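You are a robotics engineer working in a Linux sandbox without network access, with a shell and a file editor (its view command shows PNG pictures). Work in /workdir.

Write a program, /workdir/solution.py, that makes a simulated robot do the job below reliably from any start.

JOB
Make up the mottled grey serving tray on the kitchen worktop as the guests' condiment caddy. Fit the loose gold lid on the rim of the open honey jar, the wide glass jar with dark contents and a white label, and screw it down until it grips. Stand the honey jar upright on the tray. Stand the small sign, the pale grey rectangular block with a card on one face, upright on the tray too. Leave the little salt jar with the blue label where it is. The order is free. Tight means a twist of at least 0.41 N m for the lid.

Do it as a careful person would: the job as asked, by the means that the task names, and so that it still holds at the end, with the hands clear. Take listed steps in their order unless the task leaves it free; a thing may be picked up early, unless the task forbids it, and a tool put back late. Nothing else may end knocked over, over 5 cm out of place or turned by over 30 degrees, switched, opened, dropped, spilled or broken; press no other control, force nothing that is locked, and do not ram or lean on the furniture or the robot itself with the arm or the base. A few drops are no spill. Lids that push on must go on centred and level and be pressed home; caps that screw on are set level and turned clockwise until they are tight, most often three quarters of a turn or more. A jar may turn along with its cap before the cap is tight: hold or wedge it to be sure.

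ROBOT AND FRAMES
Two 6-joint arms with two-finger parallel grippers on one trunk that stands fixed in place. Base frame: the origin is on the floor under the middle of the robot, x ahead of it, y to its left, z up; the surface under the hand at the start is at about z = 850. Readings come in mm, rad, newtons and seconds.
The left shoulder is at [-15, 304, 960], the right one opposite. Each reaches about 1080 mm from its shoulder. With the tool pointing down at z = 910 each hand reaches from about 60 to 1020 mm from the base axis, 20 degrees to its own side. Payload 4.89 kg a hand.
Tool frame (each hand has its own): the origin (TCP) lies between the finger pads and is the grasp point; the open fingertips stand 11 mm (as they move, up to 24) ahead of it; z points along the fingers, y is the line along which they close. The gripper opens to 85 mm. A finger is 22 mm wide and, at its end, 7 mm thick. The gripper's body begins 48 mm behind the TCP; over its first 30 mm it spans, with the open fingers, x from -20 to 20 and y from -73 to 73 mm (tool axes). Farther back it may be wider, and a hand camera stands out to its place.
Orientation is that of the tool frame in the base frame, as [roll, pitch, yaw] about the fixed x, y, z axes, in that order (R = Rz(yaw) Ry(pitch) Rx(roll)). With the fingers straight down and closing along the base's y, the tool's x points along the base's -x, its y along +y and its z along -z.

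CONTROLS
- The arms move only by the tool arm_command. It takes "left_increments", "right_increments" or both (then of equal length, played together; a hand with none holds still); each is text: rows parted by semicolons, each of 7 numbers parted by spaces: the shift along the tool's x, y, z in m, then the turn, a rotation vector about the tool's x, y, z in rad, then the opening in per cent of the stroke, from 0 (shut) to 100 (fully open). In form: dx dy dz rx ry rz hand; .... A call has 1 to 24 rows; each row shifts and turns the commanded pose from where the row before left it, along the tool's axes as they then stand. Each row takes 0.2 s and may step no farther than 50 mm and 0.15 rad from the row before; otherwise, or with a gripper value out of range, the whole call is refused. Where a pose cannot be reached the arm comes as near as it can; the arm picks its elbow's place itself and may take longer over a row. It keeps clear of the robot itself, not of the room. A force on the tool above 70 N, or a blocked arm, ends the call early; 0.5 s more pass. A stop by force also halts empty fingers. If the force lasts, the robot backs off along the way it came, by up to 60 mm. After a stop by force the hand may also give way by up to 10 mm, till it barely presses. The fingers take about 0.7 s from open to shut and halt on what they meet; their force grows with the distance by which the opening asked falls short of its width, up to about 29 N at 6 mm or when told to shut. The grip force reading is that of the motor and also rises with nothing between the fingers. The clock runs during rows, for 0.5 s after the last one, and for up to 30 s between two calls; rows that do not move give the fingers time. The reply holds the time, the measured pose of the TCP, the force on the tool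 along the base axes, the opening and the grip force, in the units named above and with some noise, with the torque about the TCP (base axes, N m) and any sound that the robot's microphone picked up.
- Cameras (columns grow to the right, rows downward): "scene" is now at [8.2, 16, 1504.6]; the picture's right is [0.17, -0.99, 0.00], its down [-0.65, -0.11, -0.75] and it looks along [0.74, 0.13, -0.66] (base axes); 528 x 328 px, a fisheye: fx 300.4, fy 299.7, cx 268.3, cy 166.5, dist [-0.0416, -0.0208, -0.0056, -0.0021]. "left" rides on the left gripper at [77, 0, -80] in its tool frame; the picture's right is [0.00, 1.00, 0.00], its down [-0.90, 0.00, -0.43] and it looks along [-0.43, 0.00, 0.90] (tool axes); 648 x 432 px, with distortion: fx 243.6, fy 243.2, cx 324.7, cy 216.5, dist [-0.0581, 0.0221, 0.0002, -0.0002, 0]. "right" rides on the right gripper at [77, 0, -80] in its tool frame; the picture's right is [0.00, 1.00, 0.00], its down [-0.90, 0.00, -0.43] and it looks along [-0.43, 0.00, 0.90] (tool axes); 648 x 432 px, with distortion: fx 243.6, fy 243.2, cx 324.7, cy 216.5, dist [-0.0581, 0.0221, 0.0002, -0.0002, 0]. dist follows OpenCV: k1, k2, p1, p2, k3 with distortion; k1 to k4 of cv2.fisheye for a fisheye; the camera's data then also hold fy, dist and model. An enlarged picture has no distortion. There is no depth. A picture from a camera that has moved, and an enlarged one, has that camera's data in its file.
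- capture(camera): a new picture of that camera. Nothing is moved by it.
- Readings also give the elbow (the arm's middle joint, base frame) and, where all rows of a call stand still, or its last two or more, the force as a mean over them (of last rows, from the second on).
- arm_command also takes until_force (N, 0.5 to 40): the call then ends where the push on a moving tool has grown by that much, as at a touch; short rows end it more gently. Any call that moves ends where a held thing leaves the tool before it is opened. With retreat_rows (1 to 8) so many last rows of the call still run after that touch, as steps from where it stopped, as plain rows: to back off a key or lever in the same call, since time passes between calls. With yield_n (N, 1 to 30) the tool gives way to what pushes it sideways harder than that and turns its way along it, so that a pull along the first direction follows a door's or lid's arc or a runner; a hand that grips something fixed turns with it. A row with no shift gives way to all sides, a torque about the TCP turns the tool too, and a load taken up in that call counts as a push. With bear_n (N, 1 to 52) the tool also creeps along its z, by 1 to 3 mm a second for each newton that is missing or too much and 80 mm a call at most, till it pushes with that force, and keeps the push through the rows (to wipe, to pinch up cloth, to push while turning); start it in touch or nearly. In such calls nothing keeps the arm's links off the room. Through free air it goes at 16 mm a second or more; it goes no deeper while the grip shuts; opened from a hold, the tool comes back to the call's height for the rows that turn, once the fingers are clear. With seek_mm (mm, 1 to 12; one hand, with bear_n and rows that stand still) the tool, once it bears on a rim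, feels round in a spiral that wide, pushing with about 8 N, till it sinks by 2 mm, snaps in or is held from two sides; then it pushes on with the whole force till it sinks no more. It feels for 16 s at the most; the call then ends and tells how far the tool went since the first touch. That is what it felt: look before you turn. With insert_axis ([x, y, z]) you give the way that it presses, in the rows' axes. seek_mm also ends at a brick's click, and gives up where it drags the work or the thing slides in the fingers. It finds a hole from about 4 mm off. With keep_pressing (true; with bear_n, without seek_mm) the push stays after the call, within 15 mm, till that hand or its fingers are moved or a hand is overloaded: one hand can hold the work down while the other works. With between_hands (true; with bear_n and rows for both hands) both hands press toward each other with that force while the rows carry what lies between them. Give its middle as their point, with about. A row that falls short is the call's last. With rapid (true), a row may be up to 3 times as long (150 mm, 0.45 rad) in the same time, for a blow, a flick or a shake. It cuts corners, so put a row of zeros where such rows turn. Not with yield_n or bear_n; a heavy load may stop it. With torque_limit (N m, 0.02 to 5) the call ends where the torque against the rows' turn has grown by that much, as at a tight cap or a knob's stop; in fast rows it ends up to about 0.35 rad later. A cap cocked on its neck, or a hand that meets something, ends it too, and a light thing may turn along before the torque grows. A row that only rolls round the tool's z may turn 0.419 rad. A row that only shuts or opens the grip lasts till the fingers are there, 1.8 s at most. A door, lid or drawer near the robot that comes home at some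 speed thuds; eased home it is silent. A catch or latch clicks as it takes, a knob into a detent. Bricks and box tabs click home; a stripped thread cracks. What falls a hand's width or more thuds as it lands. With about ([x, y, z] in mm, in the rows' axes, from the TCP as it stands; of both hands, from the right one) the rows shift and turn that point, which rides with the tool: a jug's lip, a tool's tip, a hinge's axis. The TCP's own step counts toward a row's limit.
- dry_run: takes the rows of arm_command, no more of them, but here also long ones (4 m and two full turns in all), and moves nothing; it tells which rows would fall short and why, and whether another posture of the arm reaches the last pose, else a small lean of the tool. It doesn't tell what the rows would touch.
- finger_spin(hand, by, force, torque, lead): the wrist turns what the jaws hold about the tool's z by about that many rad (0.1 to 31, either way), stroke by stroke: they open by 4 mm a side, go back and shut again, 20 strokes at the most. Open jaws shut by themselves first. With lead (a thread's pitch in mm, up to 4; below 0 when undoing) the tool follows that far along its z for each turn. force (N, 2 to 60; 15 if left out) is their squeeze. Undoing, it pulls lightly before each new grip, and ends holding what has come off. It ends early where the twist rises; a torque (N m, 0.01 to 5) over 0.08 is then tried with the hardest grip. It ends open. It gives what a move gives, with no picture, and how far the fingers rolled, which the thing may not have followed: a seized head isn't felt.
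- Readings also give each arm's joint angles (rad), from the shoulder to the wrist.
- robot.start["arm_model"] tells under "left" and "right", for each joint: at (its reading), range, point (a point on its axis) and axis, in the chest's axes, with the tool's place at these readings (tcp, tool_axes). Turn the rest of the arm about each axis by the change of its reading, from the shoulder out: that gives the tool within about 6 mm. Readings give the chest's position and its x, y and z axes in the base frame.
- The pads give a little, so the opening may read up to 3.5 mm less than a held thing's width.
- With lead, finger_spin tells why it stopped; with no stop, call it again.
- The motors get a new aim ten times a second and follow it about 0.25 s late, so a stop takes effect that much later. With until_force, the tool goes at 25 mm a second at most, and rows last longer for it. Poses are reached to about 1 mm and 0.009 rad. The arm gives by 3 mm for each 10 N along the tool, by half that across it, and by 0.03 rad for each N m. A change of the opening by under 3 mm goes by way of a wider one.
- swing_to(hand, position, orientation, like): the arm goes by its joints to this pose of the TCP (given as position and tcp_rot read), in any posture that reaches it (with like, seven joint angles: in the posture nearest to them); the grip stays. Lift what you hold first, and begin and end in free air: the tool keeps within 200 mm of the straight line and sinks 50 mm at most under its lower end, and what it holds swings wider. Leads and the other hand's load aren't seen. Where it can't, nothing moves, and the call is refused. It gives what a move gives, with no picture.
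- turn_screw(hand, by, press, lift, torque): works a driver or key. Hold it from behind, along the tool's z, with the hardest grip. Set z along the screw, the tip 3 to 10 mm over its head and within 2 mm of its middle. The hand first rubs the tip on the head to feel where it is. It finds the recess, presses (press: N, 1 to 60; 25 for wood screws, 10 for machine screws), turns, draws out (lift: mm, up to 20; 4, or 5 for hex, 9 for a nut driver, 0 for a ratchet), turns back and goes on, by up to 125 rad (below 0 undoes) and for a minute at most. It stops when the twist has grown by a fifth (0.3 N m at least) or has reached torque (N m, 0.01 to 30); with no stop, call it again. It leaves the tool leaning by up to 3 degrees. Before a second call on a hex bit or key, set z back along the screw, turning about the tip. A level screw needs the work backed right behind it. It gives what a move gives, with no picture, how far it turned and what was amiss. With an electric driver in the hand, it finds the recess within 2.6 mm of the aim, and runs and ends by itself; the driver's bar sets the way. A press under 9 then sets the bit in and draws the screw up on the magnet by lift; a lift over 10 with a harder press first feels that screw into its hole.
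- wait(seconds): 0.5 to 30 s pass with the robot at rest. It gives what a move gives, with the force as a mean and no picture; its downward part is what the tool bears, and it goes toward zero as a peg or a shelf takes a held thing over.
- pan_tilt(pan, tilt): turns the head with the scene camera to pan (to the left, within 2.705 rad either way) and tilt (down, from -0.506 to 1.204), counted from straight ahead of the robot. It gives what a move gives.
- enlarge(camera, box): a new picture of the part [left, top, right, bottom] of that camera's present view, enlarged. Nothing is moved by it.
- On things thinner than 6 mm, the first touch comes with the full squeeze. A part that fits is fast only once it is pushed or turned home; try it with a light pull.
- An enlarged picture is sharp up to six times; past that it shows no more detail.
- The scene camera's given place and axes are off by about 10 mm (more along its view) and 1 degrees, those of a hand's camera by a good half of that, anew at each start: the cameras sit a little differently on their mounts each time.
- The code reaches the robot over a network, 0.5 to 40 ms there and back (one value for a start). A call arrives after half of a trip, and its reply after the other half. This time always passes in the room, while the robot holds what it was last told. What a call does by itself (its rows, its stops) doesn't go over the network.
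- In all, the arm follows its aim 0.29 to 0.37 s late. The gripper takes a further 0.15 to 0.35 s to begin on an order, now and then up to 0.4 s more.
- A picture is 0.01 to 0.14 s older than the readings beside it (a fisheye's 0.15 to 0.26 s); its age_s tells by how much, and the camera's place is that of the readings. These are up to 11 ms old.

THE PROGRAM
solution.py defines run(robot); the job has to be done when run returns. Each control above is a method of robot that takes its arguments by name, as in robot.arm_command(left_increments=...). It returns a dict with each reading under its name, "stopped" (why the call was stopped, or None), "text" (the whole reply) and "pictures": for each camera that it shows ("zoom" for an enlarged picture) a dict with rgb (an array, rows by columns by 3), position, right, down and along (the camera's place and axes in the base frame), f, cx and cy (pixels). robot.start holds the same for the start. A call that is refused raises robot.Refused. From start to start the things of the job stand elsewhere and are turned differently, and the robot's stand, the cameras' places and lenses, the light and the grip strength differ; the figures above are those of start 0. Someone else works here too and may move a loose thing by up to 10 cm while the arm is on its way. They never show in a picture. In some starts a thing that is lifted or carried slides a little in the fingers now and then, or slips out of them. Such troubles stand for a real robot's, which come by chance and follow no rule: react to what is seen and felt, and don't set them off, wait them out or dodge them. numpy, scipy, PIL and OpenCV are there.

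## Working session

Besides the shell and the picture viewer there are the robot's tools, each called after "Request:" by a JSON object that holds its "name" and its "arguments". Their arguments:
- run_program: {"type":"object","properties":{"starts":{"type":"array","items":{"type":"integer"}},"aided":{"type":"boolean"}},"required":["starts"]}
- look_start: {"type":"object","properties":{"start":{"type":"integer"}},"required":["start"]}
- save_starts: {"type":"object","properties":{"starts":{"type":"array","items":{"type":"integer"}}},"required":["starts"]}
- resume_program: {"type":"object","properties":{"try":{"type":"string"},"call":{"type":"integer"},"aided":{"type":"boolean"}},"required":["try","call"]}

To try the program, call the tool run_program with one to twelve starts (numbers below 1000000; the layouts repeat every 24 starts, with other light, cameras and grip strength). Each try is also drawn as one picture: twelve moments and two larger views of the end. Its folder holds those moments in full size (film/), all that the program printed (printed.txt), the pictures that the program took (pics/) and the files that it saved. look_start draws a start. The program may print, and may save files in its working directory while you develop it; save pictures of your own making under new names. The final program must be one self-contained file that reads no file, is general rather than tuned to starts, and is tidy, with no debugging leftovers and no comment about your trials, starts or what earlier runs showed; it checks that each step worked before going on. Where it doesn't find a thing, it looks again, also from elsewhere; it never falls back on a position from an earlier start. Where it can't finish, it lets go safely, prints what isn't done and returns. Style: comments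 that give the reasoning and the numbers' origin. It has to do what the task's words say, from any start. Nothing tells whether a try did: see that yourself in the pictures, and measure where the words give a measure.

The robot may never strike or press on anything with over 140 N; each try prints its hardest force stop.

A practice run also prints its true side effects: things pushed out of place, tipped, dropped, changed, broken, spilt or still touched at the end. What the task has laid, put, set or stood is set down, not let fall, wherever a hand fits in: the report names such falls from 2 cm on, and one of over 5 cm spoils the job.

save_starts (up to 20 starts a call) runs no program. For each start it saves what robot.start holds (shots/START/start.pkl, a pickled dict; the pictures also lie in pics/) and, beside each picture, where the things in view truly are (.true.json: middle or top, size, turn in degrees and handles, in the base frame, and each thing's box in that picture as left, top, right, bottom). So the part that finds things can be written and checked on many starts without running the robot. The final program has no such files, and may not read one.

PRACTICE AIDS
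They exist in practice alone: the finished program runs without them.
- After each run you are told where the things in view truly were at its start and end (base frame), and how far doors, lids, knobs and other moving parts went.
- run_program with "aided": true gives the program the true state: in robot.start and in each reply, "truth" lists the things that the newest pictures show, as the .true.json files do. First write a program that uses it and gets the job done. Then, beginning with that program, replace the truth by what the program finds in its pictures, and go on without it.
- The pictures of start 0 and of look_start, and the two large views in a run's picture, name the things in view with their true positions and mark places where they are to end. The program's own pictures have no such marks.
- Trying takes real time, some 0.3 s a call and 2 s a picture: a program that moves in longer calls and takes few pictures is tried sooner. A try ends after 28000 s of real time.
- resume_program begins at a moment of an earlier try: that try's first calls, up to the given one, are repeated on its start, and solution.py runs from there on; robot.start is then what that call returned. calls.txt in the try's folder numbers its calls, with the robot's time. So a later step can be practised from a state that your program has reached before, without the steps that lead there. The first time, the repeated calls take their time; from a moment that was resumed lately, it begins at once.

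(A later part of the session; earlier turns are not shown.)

```bash
cd /workdir && ls && wc -l src/*.py && cat build.sh && ls runs | tail -30
```

```text
build.sh
dbg.py
ds.py
ed.py
exp.py
exp_common.py
exp_data.py
explib.py
geo.py
geo2.py
layouts.py
mont.py
pics
plib.py
runs
shots
show.py
solution.py
src
start0
t_balls.py
t_centre.py
t_find.py
t_fp.py
t_held.py
t_ik.py
t_maps.py
t_park.py
t_plain.py
t_prof.py
t_rings.py
t_show.py
t_sign.py
vlib.py
vshow.py
  108 src/a_head.py
  115 src/b_arm.py
  256 src/c_motion.py
  268 src/d_vision.py
  202 src/e_chart.py
  292 src/f_plan.py
  480 src/g_job.py
 1721 total
#!/bin/bash
cd /workdir; cat src/[a-g]_*.py > solution.py; [ "$1" = dbg ] && cat dbg.py >> solution.py; python3 -c "import ast;ast.parse(open('solution.py').read())" && wc -l solution.py
016_start16
016_start2
016_start21
016_start6
017_start2
018_start11
018_start12
018_start14
018_start15
018_start16
018_start17
018_start2
018_start22
018_start5
018_start7
018_start8
018_start9
019_start2
020_start12
020_start18
020_start19
020_start20
020_start23
020_start27
020_start30
020_start33
020_start34
020_start35
020_start36
020_start38
```

```bash
cd /workdir && cat src/a_head.py src/b_arm.py src/c_motion.py
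```

```text
"""Make up the condiment caddy: close the honey jar, then stand it and the sign on the tray.

Lengths are in mm, angles in rad, forces in N and twists in N m, all in the base frame.

A hand pose is (x, y, z, heading, tilt). The fingers always close along a level line, so
that what they hold stays upright. The heading is the side on which the hand camera stands
out; a positive tilt leans the fingers toward that side, which turns the camera up.
"""
from collections import Counter
from dataclasses import dataclass, replace
from functools import partial

import cv2
import numpy as np
from scipy.spatial.transform import Rotation

WORKTOP = 850.0                 # height of the worktop, as given with the job
TRAY_FLOOR = WORKTOP + 4.0      # the tray's bottom is 4 mm thick
UP = np.array([0.0, 0.0, 1.0])

# Outer sizes of the things: length, width, height. The jar's height includes its lid.
SIZE = {
    "tray": (260.0, 420.0, 16.0),
    "sign": (120.0, 40.0, 115.0),
    "jar": (70.0, 70.0, 100.0),
    "lid": (60.0, 60.0, 14.0),
    "salt": (44.0, 44.0, 85.0),
}
WEIGHT = {"jar": 4.6, "sign": 1.2}      # as the wrist feels them
ROUND = ("jar", "lid", "salt")
CORNER = {"tray": 62.0, "sign": 0.0, **{kind: SIZE[kind][0] / 2 for kind in ROUND}}     # radii


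class Setback(Exception):
    """A step did not work; the hands are made safe and the scene is looked at afresh."""


def wrap(angle):
    return (angle + np.pi) % (2 * np.pi) - np.pi


def ramp(values, zero_at, one_at):
    return np.clip((values - zero_at) / (one_at - zero_at), 0, 1)


def level(angle):
    """Level unit vectors at these bearings."""
    return np.stack([np.cos(angle), np.sin(angle), np.zeros_like(angle)], -1)


def bearing(vector):
    return np.arctan2(vector[..., 1], vector[..., 0])


def grid(*axes):
    """Every combination of the given values, one to a row."""
    return np.stack(np.meshgrid(*axes, indexing="ij"), -1).reshape(-1, len(axes)).astype(float)


@dataclass
class Thing:
    """An upright thing: the middle of its foot, the bearing of its length, and how far off that may be."""
    kind: str
    x: float
    y: float
    z: float = WORKTOP
    yaw: float = 0.0
    error: float = 0.0

    @property
    def foot(self):
        return np.array([self.x, self.y, self.z])

    @property
    def top(self):
        return self.z + SIZE[self.kind][2]

    @property
    def sides(self):
        """The directions of its length and width."""
        return level(self.yaw + np.r_[0, np.pi / 2])

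    @property
    def outline(self):
        """Points round the foot and round the top."""
        length, width, height = SIZE[self.kind]
        if self.kind in ROUND:
            ring = length / 2 * level(np.arange(12) * np.pi / 6)
        else:
            own = grid(np.linspace(-0.5, 0.5, 7), np.linspace(-0.5, 0.5, int(width / 60) + 2))
            ring = own[np.abs(own).max(1) == 0.5] * (length, width) @ self.sides
        return self.foot + np.concatenate([ring, ring + height * UP])

    def beyond_edge(self, points):
        """Level distance of points from the thing's footprint; below zero inside it."""
        own = np.abs((points - self.foot) @ self.sides.T) - np.array(SIZE[self.kind][:2]) / 2 + CORNER[self.kind]
        return box_distance(own[..., 0], own[..., 1]) - CORNER[self.kind]

    def distance(self, points):
        """The least distance that points may have from the thing; below zero inside it."""
        return box_distance(self.beyond_edge(points) - self.error, points[..., 2] - self.top)


def box_distance(a, b):
    """Joins the distances beyond two faces that are square to each other."""
    return np.hypot(np.maximum(a, 0), np.maximum(b, 0)) + np.minimum(np.maximum(a, b), 0)


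# ---------------------------------------------------------------------------- the arms

# Link lengths as arm_model gives them: upper arm, forearm, the wrist's sideways offset,
# the wrist link, and from the wrist's centre to the TCP.
UPPER_ARM, FOREARM, OFFSET, WRIST, HAND = 425.0, 392.0, 134.0, 100.0, 242.0
STROKE = 85.0                   # the gripper's full opening
SPARE_REACH = 10.0              # arm_model is good to 6 mm, and a straight elbow is unsteady
SPARE_TURN = 0.06               # kept from the ends of each joint's range
CLEAR, ROOMY = 6.0, 30.0        # the least planned gap to anything, and the gap that is aimed for
HIGH = WORKTOP + 175.0          # TCP height at which the hand passes over all the things


def tool_axes(poses):
    """Rotation matrices (tool x, y, z as columns) of hand poses."""
    ahead = level(poses[..., 3])
    cos, sin = np.cos(poses[..., 4:5]), np.sin(poses[..., 4:5])
    x, z = ahead * cos + UP * sin, ahead * sin - UP * cos
    return np.stack([x, np.cross(z, x), z], -1)


def shifted(poses, by):
    moved = np.array(poses, float)
    moved[..., :3] += by
    return moved


def backed(poses, distance):
    """The poses drawn back along the fingers."""
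    return shifted(poses, -distance * tool_axes(poses)[..., 2])


def raised(poses, height=HIGH):
    return shifted(poses, np.maximum(height - poses[..., 2:3], 0) * UP)


def tip_reach(gap):
    """How far the fingertips stand ahead of the TCP: 11 mm open, 24 mm shut, on a 57 mm link."""
    return np.sqrt(57.0 ** 2 - (gap / 2 - 5.0) ** 2) - 32.0


def hand_balls(gap):
    """Balls (x, y, z, radius in tool axes) that enclose the hand; the fingers come first."""
    pad, tip = gap / 2 + 4, tip_reach(gap)
    fingers = [(x, s * pad, z, 5.0) for s in (-1, 1) for x in (-7, 7) for z in (tip - 5, tip - 18)]
    links = [(0, s * y, z, r) for s in (-1, 1)
             for y, z, r in ((pad + 9, tip - 38, 14), (pad + 12, -48, 16), (56, -70, 18))]
    palm = [(x, y, -56, 8.0) for x in (-13, 0, 13) for y in (-24, 0, 24)]
    body = [(0, 0, -82, 27)] + [(0, 0, z, 41) for z in (-115, -145, -180, -210)]
    camera = [(80, 0, -90, 26), (55, 0, -115, 14)]
    return np.array(fingers + links + palm + body + camera, float)


FINGER_BALLS = 14               # so many of hand_balls belong to the fingers and their links


def through(*poses):
    """Poses at close steps along straight lines through the given ones."""
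    path = [np.array([poses[0]], float)]
    for a, b in zip(poses, poses[1:]):
        steps = max(np.linalg.norm(b[:3] - a[:3]) / 12.0, np.abs(b[3:] - a[3:]).max() / 0.07, 1)
        path.append(np.linspace(a, b, int(np.ceil(steps)) + 1)[1:])
    return np.concatenate(path)


class Kinematics:
    """Closed-form joint angles of one arm, for planning many poses at once.

    The elbow is always up. With the wrist unflipped the arm reaches farthest with the tool
    pointing down; flipped, the wrist lies above a level tool and so clears the worktop.
    """

    def __init__(self, start, side):
        model = start["arm_model"][side]
        self.base = np.array(start["chest position"]) + model["point"][0]
        self.range = np.array(model["range"])
        self.mirror = 1.0 if side == "right" else -1.0

    def solve(self, poses, flipped=False):
        """Joint angles, the reach left over (below zero: no solution) and balls round the arm."""
        axes = tool_axes(poses)
        x, z = axes[..., 0], axes[..., 2]
        centre = poses[..., :3] - HAND * z - self.base
        radius = np.maximum(np.hypot(centre[..., 0], centre[..., 1]), OFFSET + 1)
        azimuth = bearing(centre) - self.mirror * np.arcsin(OFFSET / radius)
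        out, aside = level(azimuth), self.mirror * level(azimuth + np.pi / 2)
        sign = -1.0 if flipped else 1.0
        pitch = sign * np.arccos(np.clip((z * aside).sum(-1), -1, 1))
        lean = np.arctan2(-sign * z[..., 2], sign * (z * out).sum(-1))
        link = out * np.sin(lean)[..., None] + UP * np.cos(lean)[..., None]
        wrist = centre - WRIST * link - OFFSET * aside
        span = np.linalg.norm(wrist, axis=-1)
        bend = np.arccos(np.clip((span ** 2 - UPPER_ARM ** 2 - FOREARM ** 2)
                                 / (2 * UPPER_ARM * FOREARM), -1, 1))
        lift = (np.arctan2((wrist * out).sum(-1), wrist[..., 2])
                - np.arctan2(FOREARM * np.sin(bend), UPPER_ARM + FOREARM * np.cos(bend)))
        middle = self.range[4].mean()
        nod = wrap(lift + bend + np.pi / 2 - lean - middle) + middle
        roll = self.mirror * np.arctan2((np.cross(x, link) * z).sum(-1), -(x * link).sum(-1))
        joints = np.stack([self.mirror * azimuth, lift, 0 * lift, bend, nod, pitch, roll], -1)

        room = np.minimum(joints - self.range[:, 0], self.range[:, 1] - joints)
        within = np.delete(room, 2, -1).min(-1) > SPARE_TURN        # joint 3 is a dummy
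        # Near a straight wrist, or near the base axis, small steps need large joint turns.
        steady = (np.abs(np.sin(pitch)) > 0.35) & (radius > 280)
        spare = np.where(within & steady, UPPER_ARM + FOREARM - span - SPARE_REACH, -1.0)

        elbow = UPPER_ARM * (out * np.sin(lift)[..., None] + UP * np.cos(lift)[..., None])
        parts = [(centre - 15 * z, 50), (centre + 25 * link, 44), (centre - 55 * link, 46),
                 (centre - WRIST * link, 60), (wrist + 65 * aside, 46), (wrist, 62),
                 (elbow, 75), (elbow + 150 * aside, 80)]
        parts += [(wrist + (elbow - wrist) * k / 6, 48) for k in range(1, 6)]
        places = np.stack([place for place, _ in parts], -2) + self.base
        return joints, spare, (places, np.array([size for _, size in parts], float))


# Wall cupboards hang 470 mm above the worktop, from about 980 mm from the robot's axis on.
HEADROOM, HEADROOM_FROM = WORKTOP + 455.0, 940.0
# Paces, in mm and rad to a row of 0.2 s. SLOW is the most at which a touch can end a move.
FAST, GENTLE, SLOW, CREEP = (40.0, 0.13), (18.0, 0.08), (5.0, 0.04), (2.0, 0.02)
STILL = [[0.0] * 6]


@dataclass
class Balls:
    """An arm as an obstacle."""
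    places: np.ndarray
    radii: np.ndarray

    def distance(self, points):
        """Distance of points from the nearest ball; far ones are only known to be far."""
        flat = points.reshape(-1, 3)
        outside = np.maximum(np.maximum(flat.min(0) - self.places, self.places - flat.max(0)), 0)
        least = np.full(points.shape[:-1], 150.0)
        near = np.linalg.norm(outside, axis=1) - self.radii < 150
        for place, radius in zip(self.places[near], self.radii[near]):
            least = np.minimum(least, np.linalg.norm(points - place, axis=-1) - radius)
        return least


class Link:
    """The robot's controls, with the newest readings at hand."""

    def __init__(self, robot):
        self.robot = robot
        self.readings = robot.start

    def call(self, control, **arguments):
        try:
            reply = getattr(self.robot, control)(**arguments)
        except self.robot.Refused as refusal:
            raise Setback(f"{control} was refused: {refusal}") from refusal
        if "time_s" in reply:
            self.readings = reply
        return reply


class Arm:
    """Moves one arm and checks poses for it."""

    def __init__(self, link, side):
        self.link, self.side = link, side
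        self.kinematics = Kinematics(link.robot.start, side)
        self.opening = STROKE       # the gap that the fingers were last told
        # At rest the hand hangs 440 mm from the arm's base, 28 degrees outward: there
        # neither hand nor elbow stands between the head camera and the worktop.
        outward = -self.kinematics.mirror * np.radians(28)
        x, y, _ = self.kinematics.base + 440 * level(outward)
        self.rest = np.array([x, y, HIGH + 20, outward + np.pi, 0.0])
        self.resting = self.body(self.rest, STROKE)
        # The wrist flips in the free air straight ahead of the arm's base. Flipped, the hand
        # points 50 degrees inward, away from the tap.
        centre = self.kinematics.base + [400, 0, 200]
        self.flipping = {False: np.array([*centre[:2], HIGH + 70, self.rest[3], 0.0]),
                         True: backed(np.array([*centre, self.kinematics.mirror * np.radians(50), 1.3]), -HAND)}

    def reading(self, name):
        return np.array(self.link.readings[f"{self.side}_{name}"], float)

    @property
    def axes(self):
        return Rotation.from_euler("xyz", self.reading("tcp_rot")).as_matrix()

    @property
    def pose(self):
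        axes = self.axes
        return np.array([*self.reading("position"), np.arctan2(axes[0, 1], -axes[1, 1]),
                         np.arctan2(axes[2, 0], -axes[2, 2])])

    @property
    def flipped(self):
        return bool(self.reading("joint angles")[5] < 0)

    @property
    def gap(self):
        return float(self.reading("finger_gap"))

    def holds(self, width):
        """Whether the shut fingers are on something that wide; the pads give by up to 3.5 mm."""
        return -5.0 < self.gap - width < 3.5

    def balls(self, poses, hand, flipped=None):
        """Joint angles, spare reach, and the places and radii of the hand's and arm's balls."""
        flipped = self.flipped if flipped is None else flipped
        joints, spare, (places, radii) = self.kinematics.solve(poses, flipped)
        carried = poses[..., None, :3] + hand[:, :3] @ np.swapaxes(tool_axes(poses), -1, -2)
        return joints, spare, np.concatenate([carried, places], -2), np.r_[hand[:, 3], radii]

    def body(self, pose=None, gap=None):
        """The arm as an obstacle, by default as it stands."""
        hand = hand_balls(self.gap if gap is None else gap)
        return Balls(*self.balls(self.pose if pose is None else pose, hand)[2:])

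    def room(self, poses, obstacles, hand, flipped=None):
        """The least gap to anything at each pose; below zero where the pose is out of reach.

        The fingers may come near the worktop. Balls without a radius are the outline of a
        carried thing, which may touch both worktop and tray.
        """
        flipped = self.flipped if flipped is None else flipped
        room = np.full(len(poses), -1.0)
        reached = self.kinematics.solve(poses, flipped)[1] > 0
        if reached.any():
            _, _, places, radii = self.balls(poses[reached], hand, flipped)
            carried = np.where(radii == 0, np.inf, 0)
            over = places[..., 2] - radii - WORKTOP + carried
            over[:, :FINGER_BALLS] += ROOMY
            outside = np.hypot(places[..., 0], places[..., 1]) + radii - HEADROOM_FROM
            gaps = np.minimum(over, np.maximum(HEADROOM - places[..., 2] - radii, -outside) + ROOMY / 2)
            for obstacle in obstacles:
                exempt = carried if getattr(obstacle, "kind", None) == "tray" else 0
                gaps = np.minimum(gaps, obstacle.distance(places) - radii + exempt)
            room[reached] = gaps.min(-1)
        return room

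    def strain(self, stages, obstacles, hand, flipped=None):
        """A cost for each of many choices that take the hand through several poses.

        It is 0 for a roomy choice, about 1 for a tight one and infinite for an impossible one.
        """
        cost = np.zeros(len(stages[0]))
        for poses in stages:
            left = np.isfinite(cost)
            joints, spare, _ = self.kinematics.solve(poses[left], self.flipped if flipped is None else flipped)
            room = self.room(poses[left], obstacles, hand, flipped)
            tight = (1.5 * ramp(room, ROOMY, 0) ** 2 + 0.5 * ramp(spare, 25, 0)
                     + 0.5 * ramp(np.abs(joints[:, 6]), 2.6, 3.0))
            cost[left] = np.where(room >= CLEAR, np.maximum(cost[left], tight), np.inf)
        return cost

    def roll(self, poses):
        """The last joint's angle at the poses; it grows as a hand that points down turns clockwise."""
        return self.kinematics.mirror * self.kinematics.solve(poses, self.flipped)[0][..., 6]

    def unwound(self, poses, flipped=None):
        """The poses with whole turns added to their headings so that the last joint stays in range."""
        poses = np.array(poses, float)
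        joints = self.kinematics.solve(poses, self.flipped if flipped is None else flipped)[0]
        expected = self.kinematics.mirror * (joints[:, 0] - joints[:, 6])
        expected += poses[0, 3] - expected[0]
        poses[:, 3] = expected + wrap(poses[:, 3] - expected)
        return poses

    def way_cost(self, poses, obstacles, hand, flipped=None):
        """A cost for the straight lines through the poses; infinite unless they are clear and in reach."""
        flipped = self.flipped if flipped is None else flipped
        path = through(*self.unwound(poses, flipped))
        joints, spare, _ = self.kinematics.solve(path, flipped)
        # The first few poses are where the hand is anyway; no joint may jump round its end.
        if (spare[3:] <= 0).any() or np.abs(np.diff(joints, axis=0)).max() > 0.5:
            return np.inf
        room = self.room(path, obstacles, hand, flipped)
        # A hand that stands tight already may still leave, as long as it comes no closer.
        if room.min() < min(CLEAR, room[0]) - 1.0:
            return np.inf
        return (0.02 + 0.3 * ramp(room, ROOMY, 0) ** 2).sum()

    def passes(self, *arguments, **options):
        return np.isfinite(self.way_cost(*arguments, **options))

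    def move(self, *poses, pace=FAST, **options):
        """Goes through the poses, easing in and out of each. Returns why it stopped, if it did."""
        stops = self.unwound([self.pose, *poses])
        position, axes = stops[0, :3], self.axes
        for a, b in zip(stops, stops[1:]):
            even = max(np.linalg.norm(b[:3] - a[:3]) / pace[0], np.linalg.norm(b[3:] - a[3:]) / pace[1])
            # The first and last rows are half as long as the others.
            steps = np.r_[0.5, np.ones(int(np.ceil(max(even - 1, 0)))), 0.5]
            rows = []
            for pose in a + np.outer(np.cumsum(steps) / steps.sum(), b - a):
                following = tool_axes(pose)
                rows.append([*(axes.T @ (pose[:3] - position) / 1000),
                             *Rotation.from_matrix(axes.T @ following).as_rotvec()])
                position, axes = pose[:3], following
            stopped = self.play(rows, **options)
            if stopped:
                return stopped
        return None

    def play(self, rows, **options):
        """Sends rows of shifts and turns, 24 to a call. Returns why it stopped, if it did."""
        percent = 100 * self.opening / STROKE
        lines = [" ".join(f"{value:.6f}" for value in (*row, percent)) for row in rows]
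        for first in range(0, len(lines), 24):
            increments = {f"{self.side}_increments": "; ".join(lines[first:first + 24])}
            stopped = self.link.call("arm_command", **increments, **options)["stopped"]
            if stopped:
                return stopped
        return None

    def go(self, *poses, pace=FAST, within=None, **options):
        """Moves, and insists on arriving; with within (mm), corrects what is left over."""
        for _ in range(3):
            stopped = self.move(*poses, pace=pace, **options)
            miss = np.linalg.norm(self.pose[:3] - poses[-1][:3])
            if stopped or miss > 12:
                raise Setback(f"the {self.side} hand stopped {miss:.0f} mm short: {stopped}")
            if within is None or miss < within:
                return
            poses = poses[-1:]

    def spin(self, angle, **options):
        """Turns the tool about its own axis; clockwise, seen from above, for a hand that points down."""
        rows = int(abs(angle) / 0.27) + 1
        return self.play([[0, 0, 0, 0, 0, angle / rows]] * rows, **options)

    def twist(self):
        """The twist on the tool about the upright. One reading is good to 0.02 N m, so four are taken."""
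        return np.mean([self.link.call("wait", seconds=0.5)[f"{self.side}_moment"][2] for _ in range(4)])

    def load(self):
        """The weight that the tool bears, good to 0.1 N."""
        return -self.link.call("wait", seconds=2.0)[f"{self.side}_mean force"][2]

    def fingers(self, gap):
        self.opening = float(np.clip(gap, 0, STROKE))
        self.play(STILL)

    def travel(self, goal, obstacles, hand=None, pace=FAST):
        """Goes to a pose over the top of the things, by way of the arm's easy middle if need be."""
        hand = hand_balls(self.opening) if hand is None else hand
        here = self.pose
        if np.linalg.norm(here[:3] - goal[:3]) < 1 and np.abs(wrap(here[3:] - goal[3:])).max() < 0.01:
            return
        inner = [[self.drawn_in(pose, by) for by in (0, 80, 200)] for pose in (here, goal)]
        ways = [[goal]] if min(here[2], goal[2]) >= HIGH - 55 or np.linalg.norm(here[:2] - goal[:2]) < 30 else []
        ways += [[a, b, goal] for a in inner[0] for b in inner[1]]
        ways = [[pose for last, pose in zip([here, *way], way) if np.abs(pose - last).max() > 0.001] for way in ways]
        costs = [self.way_cost([here, *way], obstacles, hand) + 0.2 * len(way) for way in ways]
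        if not np.isfinite(min(costs)):
            raise Setback(f"no clear way for the {self.side} hand")
        self.go(*ways[np.argmin(costs)], pace=pace)

    def drawn_in(self, pose, by):
        """The pose raised over the things and drawn toward the arm's base."""
        return shifted(raised(pose), -by * level(bearing(pose[:3] - self.kinematics.base)))

    def flip(self, flipped, obstacles):
        """Puts the wrist into one of its two postures."""
        if self.flipped == flipped:
            return
        self.travel(self.flipping[self.flipped], obstacles)
        pose = self.flipping[flipped]
        if self.room(pose[None], obstacles, hand_balls(STROKE), flipped)[0] < 2 * ROOMY:
            raise Setback(f"no room for the {self.side} wrist to flip")
        self.link.call("swing_to", hand=self.side, position=pose[:3].tolist(),
                       orientation=Rotation.from_matrix(tool_axes(pose)).as_euler("xyz").tolist(),
                       like=self.kinematics.solve(pose, flipped)[0].tolist())
        if self.flipped != flipped or np.linalg.norm(self.pose[:3] - pose[:3]) > 12:
            raise Setback(f"the {self.side} wrist did not change its posture")
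```

```bash
cd /workdir && cat src/d_vision.py src/e_chart.py
```

```text
# ---------------------------------------------------------------------------- seeing

NEAREST, FARTHEST = 400.0, 1250.0   # from the robot's axis: the worktop's edge, and beyond all reach
ENOUGH_SEEN = 0.6               # a match counts in full once this share of a thing is in sight


class Model:
    """What a kind of thing looks like: samples of its edges and of its coloured faces.

    An edge sample is a point, its direction and the normals of the two faces that meet
    there. A round model is always turned with its x axis toward the camera.
    """

    def __init__(self):
        self.edges = np.empty((0, 4, 3))
        self.patches = {}

    def edge(self, *parts):
        self.edges = np.concatenate([self.edges, np.stack(np.broadcast_arrays(*parts), 1)])
        return self

    def ring(self, radius, height, upper=UP):
        out = level(np.linspace(0, 2 * np.pi, 28, endpoint=False))
        return self.edge(radius * out + height * UP, np.cross(UP, out), out, out if upper is None else upper)

    def flanks(self, radius, low, high):
        points = grid([0], [-radius, radius], np.linspace(low, high, 8))
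        return self.edge(points, UP, level(np.zeros(1)), -level(np.zeros(1)))

    def patch(self, colour, points, normals=UP):
        both = np.stack(np.broadcast_arrays(points, normals), 1)
        self.patches[colour] = np.concatenate([self.patches.get(colour, both[:0]), both])
        return self

    def disc(self, colour, radius, height):
        polar = grid(np.linspace(0, 2 * np.pi, 8, endpoint=False), [0.45 * radius, 0.85 * radius])
        return self.patch(colour, level(polar[:, 0]) * polar[:, 1:] + height * UP)

    def band(self, colour, radius, low, high):
        spots = grid(np.linspace(-0.9, 0.9, 7), np.linspace(low, high, 4))
        return self.patch(colour, radius * level(spots[:, 0]) + spots[:, 1:] * UP, level(spots[:, 0]))

    def block(self, top_colour, side_colour, size):
        half = np.array(size) / 2
        for k in range(3):
            along, first, second = np.roll(np.eye(3), -k, axis=0)
            run = np.outer(np.linspace(-0.85, 0.85, int(size[k] / 12) + 1), along)
            for a, b in grid([-1, 1], [-1, 1]):
                self.edge((run + a * first + b * second) * half + half[2] * UP, along, a * first, b * second)
            spots = grid([-0.75, -0.25, 0.25, 0.75], [-0.75, -0.25, 0.25, 0.75]) @ [first, second]
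            for way in (-1, 1) if k < 2 else ():
                self.patch(side_colour, (spots + way * along) * half + half[2] * UP, way * along)
        return self.patch(top_colour, grid(np.linspace(-0.7, 0.7, 7), [-0.2, 0.2], [2]) * half)

    def dish(self, colour, size, corner):
        """A rectangle with round corners."""
        inner = np.array([size[0] / 2 - corner, size[1] / 2 - corner, 0])
        for quarter in np.arange(4) * np.pi / 2:
            out = level(quarter + np.linspace(0, np.pi / 2, 5))
            arc = np.sign(out[2]) * inner + corner * out + size[2] * UP
            self.edge(arc, np.cross(UP, out), UP, -UP)
            ahead = np.cross(UP, out[-1])
            side = np.outer(np.linspace(0.08, 0.92, 12) * 2 * np.abs(ahead @ inner), ahead)
            self.edge(arc[-1] + side, ahead, UP, -UP)
        spots = grid(np.linspace(-0.44, 0.44, 7), np.linspace(-0.46, 0.46, 11), [0.6]) * size
        return self.patch(colour, spots[np.linalg.norm(np.maximum(np.abs(spots) - inner, 0), axis=1) < corner])


def jar_body():
    """The label, and the honey beside it, run from 7 to 60 mm; the shoulder begins at 68 mm."""
    return Model().ring(35, 60, None).ring(34, 7, None).flanks(35, 6, 66).band("honey or label", 35, 14, 54)


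# Radii and heights are measured in enlarged pictures of the things.
MODELS = {
    "tray": Model().dish("mauve", SIZE["tray"], CORNER["tray"]),
    "sign": Model().block("plain pale", "pale", SIZE["sign"]),
    "jar": jar_body().ring(25, 96).ring(24, 82).disc("honey or dark", 16, 70),
    "shut jar": jar_body().ring(28.5, 99).ring(29.7, 86, None).disc("gold or glare", 28, 100),
    "lid": Model().ring(28.5, 13).ring(29.7, 0, None).disc("gold or glare", 28, 14),
    "salt": Model().ring(18.5, 85).ring(18.5, 68, None).ring(20, 4, None).flanks(18.5, 68, 85).flanks(21, 6, 58)
                   .disc("gold or glare", 17, 85).band("gold", 18.5, 72, 81).band("blue or salt", 22, 20, 52),
}


def colour_maps(rgb):
    """How much each pixel looks like each surface, from 0 to 1.

    Ratios between the channels are used, as brightness varies from start to start. The
    worktop, walls and floor are grey, so the picture's median hue is its colour cast.
    """
    soft = cv2.GaussianBlur(rgb.astype(np.float32), (0, 0), 0.8)
    lit = soft[::4, ::4][(soft[::4, ::4].min(-1) > 20) & (soft[::4, ::4].max(-1) < 245)]
    cast = np.median(lit / lit.mean(-1, keepdims=True), 0) if len(lit) else np.ones(3)
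    red, green, blue = np.moveaxis(soft / np.clip(cast, 0.93, 1.07).astype(np.float32), -1, 0)
    most, least = np.maximum(np.maximum(red, green), blue), np.minimum(np.minimum(red, green), blue)
    dull = 1 - ramp((most - least) / (most + 10), 0.22, 0.34)
    mauve = ramp(((red + blue) / 2 - green) / (green + 10), 0.0, 0.045) * dull * ramp(most, 40, 65)
    honey = ramp((red - np.maximum(green, blue)) / (red + 8), 0.06, 0.25) * (1 - ramp(green, 70, 110))
    white = ramp(least, 70, 120) * dull
    gold = ramp((np.minimum(red, green) - blue) / (most + 15), 0.08, 0.25) * ramp(green / (red + 1), 0.5, 0.62)
    bluish = (blue - red) / (blue + 20)
    pale = ramp(most, 55, 85) * dull * (1 - ramp(bluish, 0.06, 0.14))
    # Brightness changes by under 0.5 % a pixel on the sign, and by 1 to 5 % on the tray.
    shade = cv2.GaussianBlur(np.log(soft.mean(-1) + 14), (0, 0), 0.6)
    rough = cv2.medianBlur(np.hypot(cv2.Sobel(shade, -1, 1, 0), cv2.Sobel(shade, -1, 0, 1)) / 8, 5)
    return {
        "mauve": mauve,
        "pale": pale,
        "plain pale": pale * (1 - 0.8 * ramp(rough, 0.007, 0.02)),
        "gold": gold,
        "gold or glare": np.maximum(gold * ramp(most, 40, 70), 0.7 * ramp(soft.min(-1), 200, 230)),
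        "blue or salt": np.maximum(ramp(bluish, 0.25, 0.5), 0.6 * dull * ramp(most, 35, 60)),
        "honey or dark": np.maximum(honey, 0.7 * (1 - ramp(most, 50, 90))),
        "honey or label": np.maximum(honey, 0.8 * white),
    }


def edge_field(rgb):
    """Edge strength (0 to 1) times the cosine and sine of twice the edge normal's angle.

    The logarithm makes an edge between two dark things count as much as a bright one;
    0.04 a pixel is well above the slope of the worktop's mottling and the cameras' grain.
    """
    shade = cv2.GaussianBlur(np.log(rgb.astype(np.float32) + 14), (0, 0), 0.8)
    gx, gy = cv2.Sobel(shade, -1, 1, 0) / 8, cv2.Sobel(shade, -1, 0, 1) / 8
    cos, sin, energy = (cv2.GaussianBlur(part.mean(-1), (0, 0), 0.8)
                        for part in (gx * gx - gy * gy, 2 * gx * gy, gx * gx + gy * gy))
    weight = 1 / (energy + 0.04 ** 2)
    return np.dstack([cos * weight, sin * weight])


def read(image, pixels):
    """The image's values at pixels, interpolated."""
    flat = pixels.reshape(-1, pixels.shape[-2], 2).astype(np.float32)
    values = [cv2.remap(image, flat[k:k + 30000], None, cv2.INTER_LINEAR) for k in range(0, len(flat), 30000)]
    return np.concatenate(values).reshape(pixels.shape[:-1] + image.shape[2:])


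def mounting(picture):
    """The camera's place and its axes (right, down, along, as rows), as the picture's data give them."""
    return np.array(picture["position"], float), np.array([picture[name] for name in ("right", "down", "along")], float)


class View:
    """A picture, with the means to find things in it."""

    def __init__(self, camera, picture):
        self.camera, self.picture = camera, picture
        self.rgb = picture["rgb"]
        self.eye, self.axes = mounting(picture)
        self.colours = colour_maps(self.rgb)
        self.edges = edge_field(self.rgb)
        self.open = np.ones(self.rgb.shape[:2], np.float32)     # 0 where the robot is in the way

    def project(self, points):
        """Pixels of points; those behind the camera or far outside its field land off the picture."""
        own = (points - self.eye) @ self.axes.T
        flat = own[..., :2] / np.maximum(own[..., 2:], 1e-3)
        radius = np.maximum(np.linalg.norm(flat, axis=-1, keepdims=True), 1e-9)
        lens, model = self.picture.get("dist"), self.picture.get("model")
        if model == "fisheye":
            angle = np.minimum(np.arctan(radius), 1.25)
            flat = flat * angle / radius * np.polyval([*lens[3::-1], 1], angle ** 2)
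        elif model == "radial":
            flat = flat * np.polyval([lens[1], lens[0], 1], np.minimum(radius, 2.5) ** 2)
        focal = self.picture["f"], self.picture.get("fy", self.picture["f"])
        return np.clip(flat * focal + (self.picture["cx"], self.picture["cy"]), -3000, 3000)

    def blank(self, balls):
        """Marks the parts of the picture that these balls cover."""
        for place, radius in zip(balls.places, balls.radii):
            sight = place - self.eye
            if sight @ self.axes[2] > radius:
                across = np.linalg.svd(sight[None])[2][1:]
                outline = place + (radius + 4) * level(np.linspace(0, 2 * np.pi, 16))[:, :2] @ across
                cv2.fillConvexPoly(self.open, self.project(outline).round().astype(np.int32), 0)

    def clear_of(self, things):
        """1 in the parts of the picture that neither the robot nor these things take up."""
        clear = self.open.copy()
        for thing in things:
            cv2.fillConvexPoly(clear, cv2.convexHull(self.project(thing.outline).round().astype(np.int32)), 0)
        return clear

    def in_sight(self, thing, clear):
        """The share of a thing that the picture would show."""
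        middle = thing.outline.mean(0)
        return read(clear, self.project(middle + 0.85 * (thing.outline - middle))[None]).mean()

    def placed(self, name, poses):
        """The rotations of a model at poses (x, y, z, yaw), and the camera in its own axes."""
        toward = self.eye - poses[:, :3]
        yaw = poses[:, 3] if name in ("tray", "sign") else bearing(toward)
        turns = Rotation.from_rotvec(np.outer(yaw, UP)).as_matrix()
        return np.swapaxes(turns, 1, 2), toward[:, None] @ turns

    def colour_score(self, name, poses, clear):
        """How well a model's visible faces have their colours; one wrong face spoils the match."""
        turns, eye = self.placed(name, poses)
        logs = seen = whole = 0
        for colour, patch in MODELS[name].patches.items():
            sight = eye - patch[:, 0]
            facing = np.maximum((sight * patch[:, 1]).sum(-1) / np.linalg.norm(sight, axis=-1), 0)
            pixels = self.project(poses[:, None, :3] + patch[:, 0] @ turns)
            weight = facing * read(clear, pixels)
            share = (weight * read(self.colours[colour], pixels)).sum(-1) / (weight.sum(-1) + 1e-6)
            logs, seen = logs + weight.mean(-1) * np.log(share + 0.02), seen + weight.mean(-1)
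            whole = whole + facing.mean(-1)
        return np.exp(logs / (seen + 1e-6)) * np.minimum(seen / (ENOUGH_SEEN * whole + 1e-6), 1)

    def edge_score(self, name, poses, edges, clear):
        """The share of a model's visible outline that has a matching edge, at each pose."""
        turns, eye = self.placed(name, poses)
        point, along, first, second = np.moveaxis(MODELS[name].edges, 1, 0)
        faces = sum((((eye - point) * normal).sum(-1) > 0).astype(int) for normal in (first, second))
        pixels = self.project(poses[:, None, :3] + point @ turns)
        du, dv = np.moveaxis(self.project(poses[:, None, :3] + (point + along) @ turns) - pixels, -1, 0)
        length = np.hypot(du, dv) + 1e-9
        cos, sin = np.moveaxis(read(edges, pixels), -1, 0)
        match = -(cos * (du * du - dv * dv) + sin * 2 * du * dv) / length ** 2
        # Between two faces of the sign there is hardly an edge; its outline is what counts.
        shown = length * ((faces == 1) + (0.2 if name == "sign" else 1.0) * (faces == 2))
        weight = shown * read(clear, pixels)
        return (weight * np.maximum(match, 0)).sum(-1) / (np.maximum(weight.sum(-1), ENOUGH_SEEN * shown.sum(-1)) + 1e-6)

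    def find(self, name, guess, clear, reach, turn=np.pi / 2):
        """The best match within reach (mm) and turn (rad) of a guess, and its score from 0 to 1.

        The search goes from coarse to fine, with the edges blurred to match each grid.
        """
        half = max(SIZE[guess.kind][:2]) / 2
        step, turn = min(half / 3.5, reach / 2), 0.0 if guess.kind in ROUND else turn
        shifts, turns = (np.arange(-np.ceil(count), np.ceil(count) + 1) for count in (reach / step, turn * half / step))
        poses = [*guess.foot, guess.yaw] + grid(shifts, shifts, [0], turns / half) * step
        middles = self.project(poses[:, None, :3] + UP * SIZE[guess.kind][2] / 2)
        distance = np.hypot(poses[:, 0], poses[:, 1])
        poses = poses[(read(np.ones_like(clear), middles)[:, 0] > 0) & (distance > NEAREST) & (distance < FARTHEST)]
        while len(poses):
            colour = self.colour_score(name, poses, clear)
            poses, colour = poses[colour > 0.2], colour[colour > 0.2]
            if not len(poses):
                break
            pixel = np.linalg.norm(poses[:, :3] - self.eye, axis=1).mean() / self.picture["f"]
            last = step < 0.7 * pixel
            edges = self.edges if last else cv2.GaussianBlur(self.edges, (0, 0), 0.5 * step / pixel)
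            score = self.edge_score(name, poses, edges, clear) * colour
            best = poses[np.argsort(-score)[:30]]
            if last:
                return Thing(guess.kind, *best[0]), float(score.max())
            step /= 2
            near = grid([-1, 0, 1], [-1, 0, 1], [0], [-1 / half, 0, 1 / half] if turn else [0]) * step
            poses = np.unique((best[:, None] + near).reshape(-1, 4).round(4), axis=0)
        return guess, 0.0

    def centre(self, guess, height):
        """The middle of a round thing that is seen from straight above, to a fraction of a mm.

        All its rings are then concentric, so they add up best about the true middle.
        """
        shade = cv2.GaussianBlur(np.log(self.rgb.astype(np.float32) + 14), (0, 0), 0.6)
        rings = level(np.linspace(0, 2 * np.pi, 60, endpoint=False))[:, None] * np.arange(16, 33, 0.5)[:, None]
        best = np.array([guess.x, guess.y, height])
        for step, count in ((0.8, 9), (0.12, 6)):
            middles = best + grid(np.arange(-count, count + 1), np.arange(-count, count + 1), [0]) * step
            slopes = np.tanh(np.diff(read(shade, self.project(middles[:, None, None] + rings)), axis=2) / 0.1)
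            best = middles[(slopes.mean(1) ** 2).sum((1, 2)).argmax()]
        return replace(guess, x=best[0], y=best[1])
# ---------------------------------------------------------------------------- keeping track

class Chart:
    """Where the things stand and how the cameras sit on their mounts, as one Kalman filter.

    A camera that sits askew misplaces a thing differently from each side, so sightings
    from several sides give both the true place and the camera's error.
    """

    CAMERAS = {name: slice(6 * k, 6 * k + 6) for k, name in enumerate(("scene", "left", "right"))}
    # The order is also that of the search: each thing is masked out for those after it.
    THINGS = {kind: slice(18 + 3 * k, 21 + 3 * k) for k, kind in enumerate(("tray", "lid", "salt", "sign", "jar"))}
    MOVED = 4.5                 # standard deviations beyond which a sighting means a move

    def __init__(self):
        # As given with the job: 10 mm (more along the view) and 1 degree, a good half for a hand.
        mount = np.array([10.0, 10.0, 15.0, 0.018, 0.018, 0.018])
        self.spread = np.diag(np.r_[mount, 0.6 * mount, 0.6 * mount, np.zeros(15)] ** 2)
        self.state = np.zeros(len(self.spread))
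        self.known = set()

    def __getitem__(self, kind):
            raise Setback(f"the {kind} has not been found")
        own = self.THINGS[kind]
        x, y, yaw = self.state[own]
        thing = Thing(kind, x, y, WORKTOP, yaw, 2.5 * np.sqrt(np.linalg.eigvalsh(self.spread[own, own][:2, :2])[-1]))
        return replace(thing, z=self.ground(thing))

    def ground(self, thing):
        """The height of what a thing stands on."""
        on_tray = thing.kind != "tray" and "tray" in self.known and self["tray"].beyond_edge(thing.foot) < 0
        return TRAY_FLOOR if on_tray else WORKTOP

    def things(self, *but):
        return [self[kind] for kind in self.THINGS if kind in self.known and kind not in but]

    def place(self, thing, deviation):
        """Forgets where a thing was and puts it here."""
        own = self.THINGS[thing.kind]
        self.state[own] = thing.x, thing.y, thing.yaw
        self.spread[own, :] = self.spread[:, own] = 0
        self.spread[own, own] = np.diag([1, 1, 1 / 60]) ** 2 * deviation ** 2
        self.known.add(thing.kind)

    def mounting(self, camera, picture):
        """The camera's place and axes, with its error taken out."""
        eye, axes = mounting(picture)
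        shift, turn = self.state[self.CAMERAS[camera]].reshape(2, 3) @ axes
        return eye + shift, Rotation.from_rotvec(turn).apply(axes)

    def expect(self, view, thing, height, noise):
        """How a sighting (x, y, yaw) depends on the state, and its own variance."""
        sight = thing.foot + height * UP - view.eye
        # An error across the line of sight is stretched along the worktop.
        flatten = np.c_[np.eye(2), -sight[:2] / min(sight[2], -20.0)]
        effect = np.zeros((3, len(self.state)))
        effect[:, self.THINGS[thing.kind]] = np.eye(3)
        effect[:2, self.CAMERAS[view.camera]] = flatten @ np.r_[-view.axes, np.cross(sight, view.axes)].T
        variance = np.diag([0, 0, (0.02 + noise / SIZE[thing.kind][0]) ** 2])
        variance[:2, :2] = noise ** 2 * flatten @ flatten.T
        return effect, variance

    def slack(self, view, thing):
        """How far from its charted place a thing may appear in a view without having moved."""
        effect, _ = self.expect(view, thing, SIZE[thing.kind][2] / 2, 0.0)
        return 8 + 3 * np.sqrt(np.linalg.eigvalsh((effect @ self.spread @ effect.T)[:2, :2])[-1])

    def surprise(self, seen):
        difference = np.array([seen.x, seen.y, seen.yaw]) - self.state[self.THINGS[seen.kind]]
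        return np.r_[difference[:2], 0.0 if seen.kind in ROUND else wrap(2 * difference[2]) / 2]

    def agrees(self, view, seen, height, noise):
        """Whether a sighting fits the thing's charted place."""
        effect, variance = self.expect(view, seen, height, noise)
        surprise = self.surprise(seen)
        return (seen.kind in self.known
                and surprise @ np.linalg.solve(effect @ self.spread @ effect.T + variance, surprise) < self.MOVED ** 2)

    def add(self, view, seen, height, noise):
        """Takes in a sighting that rests on the thing's parts at this height."""
        if not self.agrees(view, seen, height, noise):
            self.place(seen, 300.0)
        effect, variance = self.expect(view, seen, height, noise)
        gain = np.linalg.solve(effect @ self.spread @ effect.T + variance, effect @ self.spread).T
        rest = np.eye(len(self.state)) - gain @ effect
        self.state += gain @ self.surprise(seen)
        self.spread = rest @ self.spread @ rest.T + gain @ variance @ gain.T
        view.eye, view.axes = self.mounting(view.camera, view.picture)


# The least score that counts as a find: between those of true matches and of the best false ones.
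LEAST_SCORE = {"tray": 0.5, "lid": 0.62, "salt": 0.36, "sign": 0.58, "jar": 0.32, "shut jar": 0.4}
PARTLY_SEEN, WELL_SEEN = 0.45, 0.7      # shares of a thing's outline that a view shows
SHOVE = 110.0                   # someone else may move a thing by 10 cm
HEAD_ZOOM = [132, 60, 396, 268]     # the middle half of the head's picture: 2 mm a pixel at the tray


class Eyes:
    """Takes pictures and keeps the chart up to date."""

    def __init__(self, link, arms):
        self.link, self.arms = link, arms
        self.chart = Chart()
        self.seen_close = set()     # the kinds that a hand's camera has seen since they were found
        self.lid_on = False
        self.grip = None            # how a hand holds a thing, while it does

    def model(self, kind):
        return "shut jar" if kind == "jar" and self.lid_on else kind

    def missing(self):
        absent = {"lid"} if self.lid_on else set()
        absent |= {self.grip.kind} if self.grip else set()
        return [kind for kind in Chart.THINGS if kind not in self.chart.known | absent]

    def view(self, camera, box=None):
        # A picture is up to 0.26 s old, and an arm or the head takes a moment to settle.
        self.link.call("wait", seconds=0.5)
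        reply = self.link.call("enlarge", camera=camera, box=box) if box else self.link.call("capture", camera=camera)
        view = View(camera, reply["pictures"]["zoom" if box else camera])
        view.eye, view.axes = self.chart.mounting(camera, view.picture)
        for arm in self.arms:
            view.blank(arm.body())
        return view

    def head_view(self, point, box=HEAD_ZOOM):
        sight = point - self.link.robot.start["pictures"]["scene"]["position"]
        self.link.call("pan_tilt", pan=float(bearing(sight)), tilt=float(np.arctan2(-sight[2], np.hypot(*sight[:2]))))
        return self.view("scene", box)

    def clear(self, view, kind):
        """The parts of the view in which a thing of this kind could show."""
        held = [self.grip.held()] if self.grip else []
        return view.clear_of(self.chart.things(kind, "tray") + held)

    def sighting(self, view, seen):
        """A model's match as the chart takes it: good to 1.5 pixels, and the models to about 2 mm."""
        pixel = np.linalg.norm(seen.foot - view.eye) / view.picture["f"]
        return view, seen, SIZE[seen.kind][2] * 0.7, 2.0 + 1.5 * pixel

    def follow(self, view):
        """Checks the charted things against a view. Returns the kinds that it shows."""
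        shown = set()
        for old in self.chart.things():
            name, clear = self.model(old.kind), self.clear(view, old.kind)
            share = view.in_sight(old, clear)
            if share < PARTLY_SEEN:
                continue
            slack = self.chart.slack(view, old)
            seen, score = view.find(name, old, clear, slack, 0.2)
            if score < LEAST_SCORE[name] + 0.2 and share > WELL_SEEN:
                elsewhere, better = view.find(name, old, clear, slack + SHOVE)
                if better > score + 0.15:
                    seen, score = elsewhere, better
            # Right where a thing is expected, a chance match is unlikely and less will do.
            # A move is believed only of a thing in full view: a part of it may fit in several ways.
            if self.chart.agrees(*self.sighting(view, seen)):
                believed = score >= 0.7 * LEAST_SCORE[name]
            else:
                believed = score >= LEAST_SCORE[name] and view.in_sight(seen, clear) > WELL_SEEN
            if believed:
                shown.add(old.kind)
                if score >= LEAST_SCORE[name]:
                    self.chart.add(*self.sighting(view, seen))
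        if view.camera != "scene":
            self.seen_close |= shown
        return shown

    def discover(self, view, kinds):
        """Searches a view for things that are not on the chart; the small ones stand round the tray."""
        for kind in kinds:
            if kind == "lid" and "jar" in self.chart.known and self.lid_lies_on_jar(view):
                self.lid_on = True
                continue
            if kind == "tray":
                guess, reach = Thing(kind, 0.0, 0.0), FARTHEST
            else:
                guess, reach = replace(self.chart["tray"], kind=kind), 600.0
            seen, score = view.find(self.model(kind), guess, self.clear(view, kind), reach)
            if score >= LEAST_SCORE[self.model(kind)]:
                self.chart.add(*self.sighting(view, seen))
                self.seen_close.discard(kind)

    def lid_in_fingers(self):
        """How far the held lid has slid up between the pads, to about 2 mm."""
        view = self.view(self.grip.arm.side)
        rises = np.arange(-12.0, 44.0)      # from the fingertips to the pads' other end
        poses = [*self.grip.held().foot, 0] + np.outer(rises, [*UP, 0])
        edges, clear = cv2.GaussianBlur(view.edges, (0, 0), 2.0), np.ones_like(view.open)
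        score = view.edge_score("lid", poses, edges, clear) * view.colour_score("lid", poses, clear) ** 2
        if score.max() < 0.7 * LEAST_SCORE["lid"]:
            raise Setback("the lid sits askew in the fingers")
        return rises[score.argmax()]

    def lid_lies_on_jar(self, view):
        """Whether a lid that has slipped out of the fingers has landed on the jar."""
        jar, clear = self.chart["jar"], self.clear(view, "jar")
        bare, shut = (view.find(name, jar, clear, self.chart.slack(view, jar) + 15)[1] for name in ("jar", "shut jar"))
        return shut > max(bare, LEAST_SCORE["shut jar"])
```

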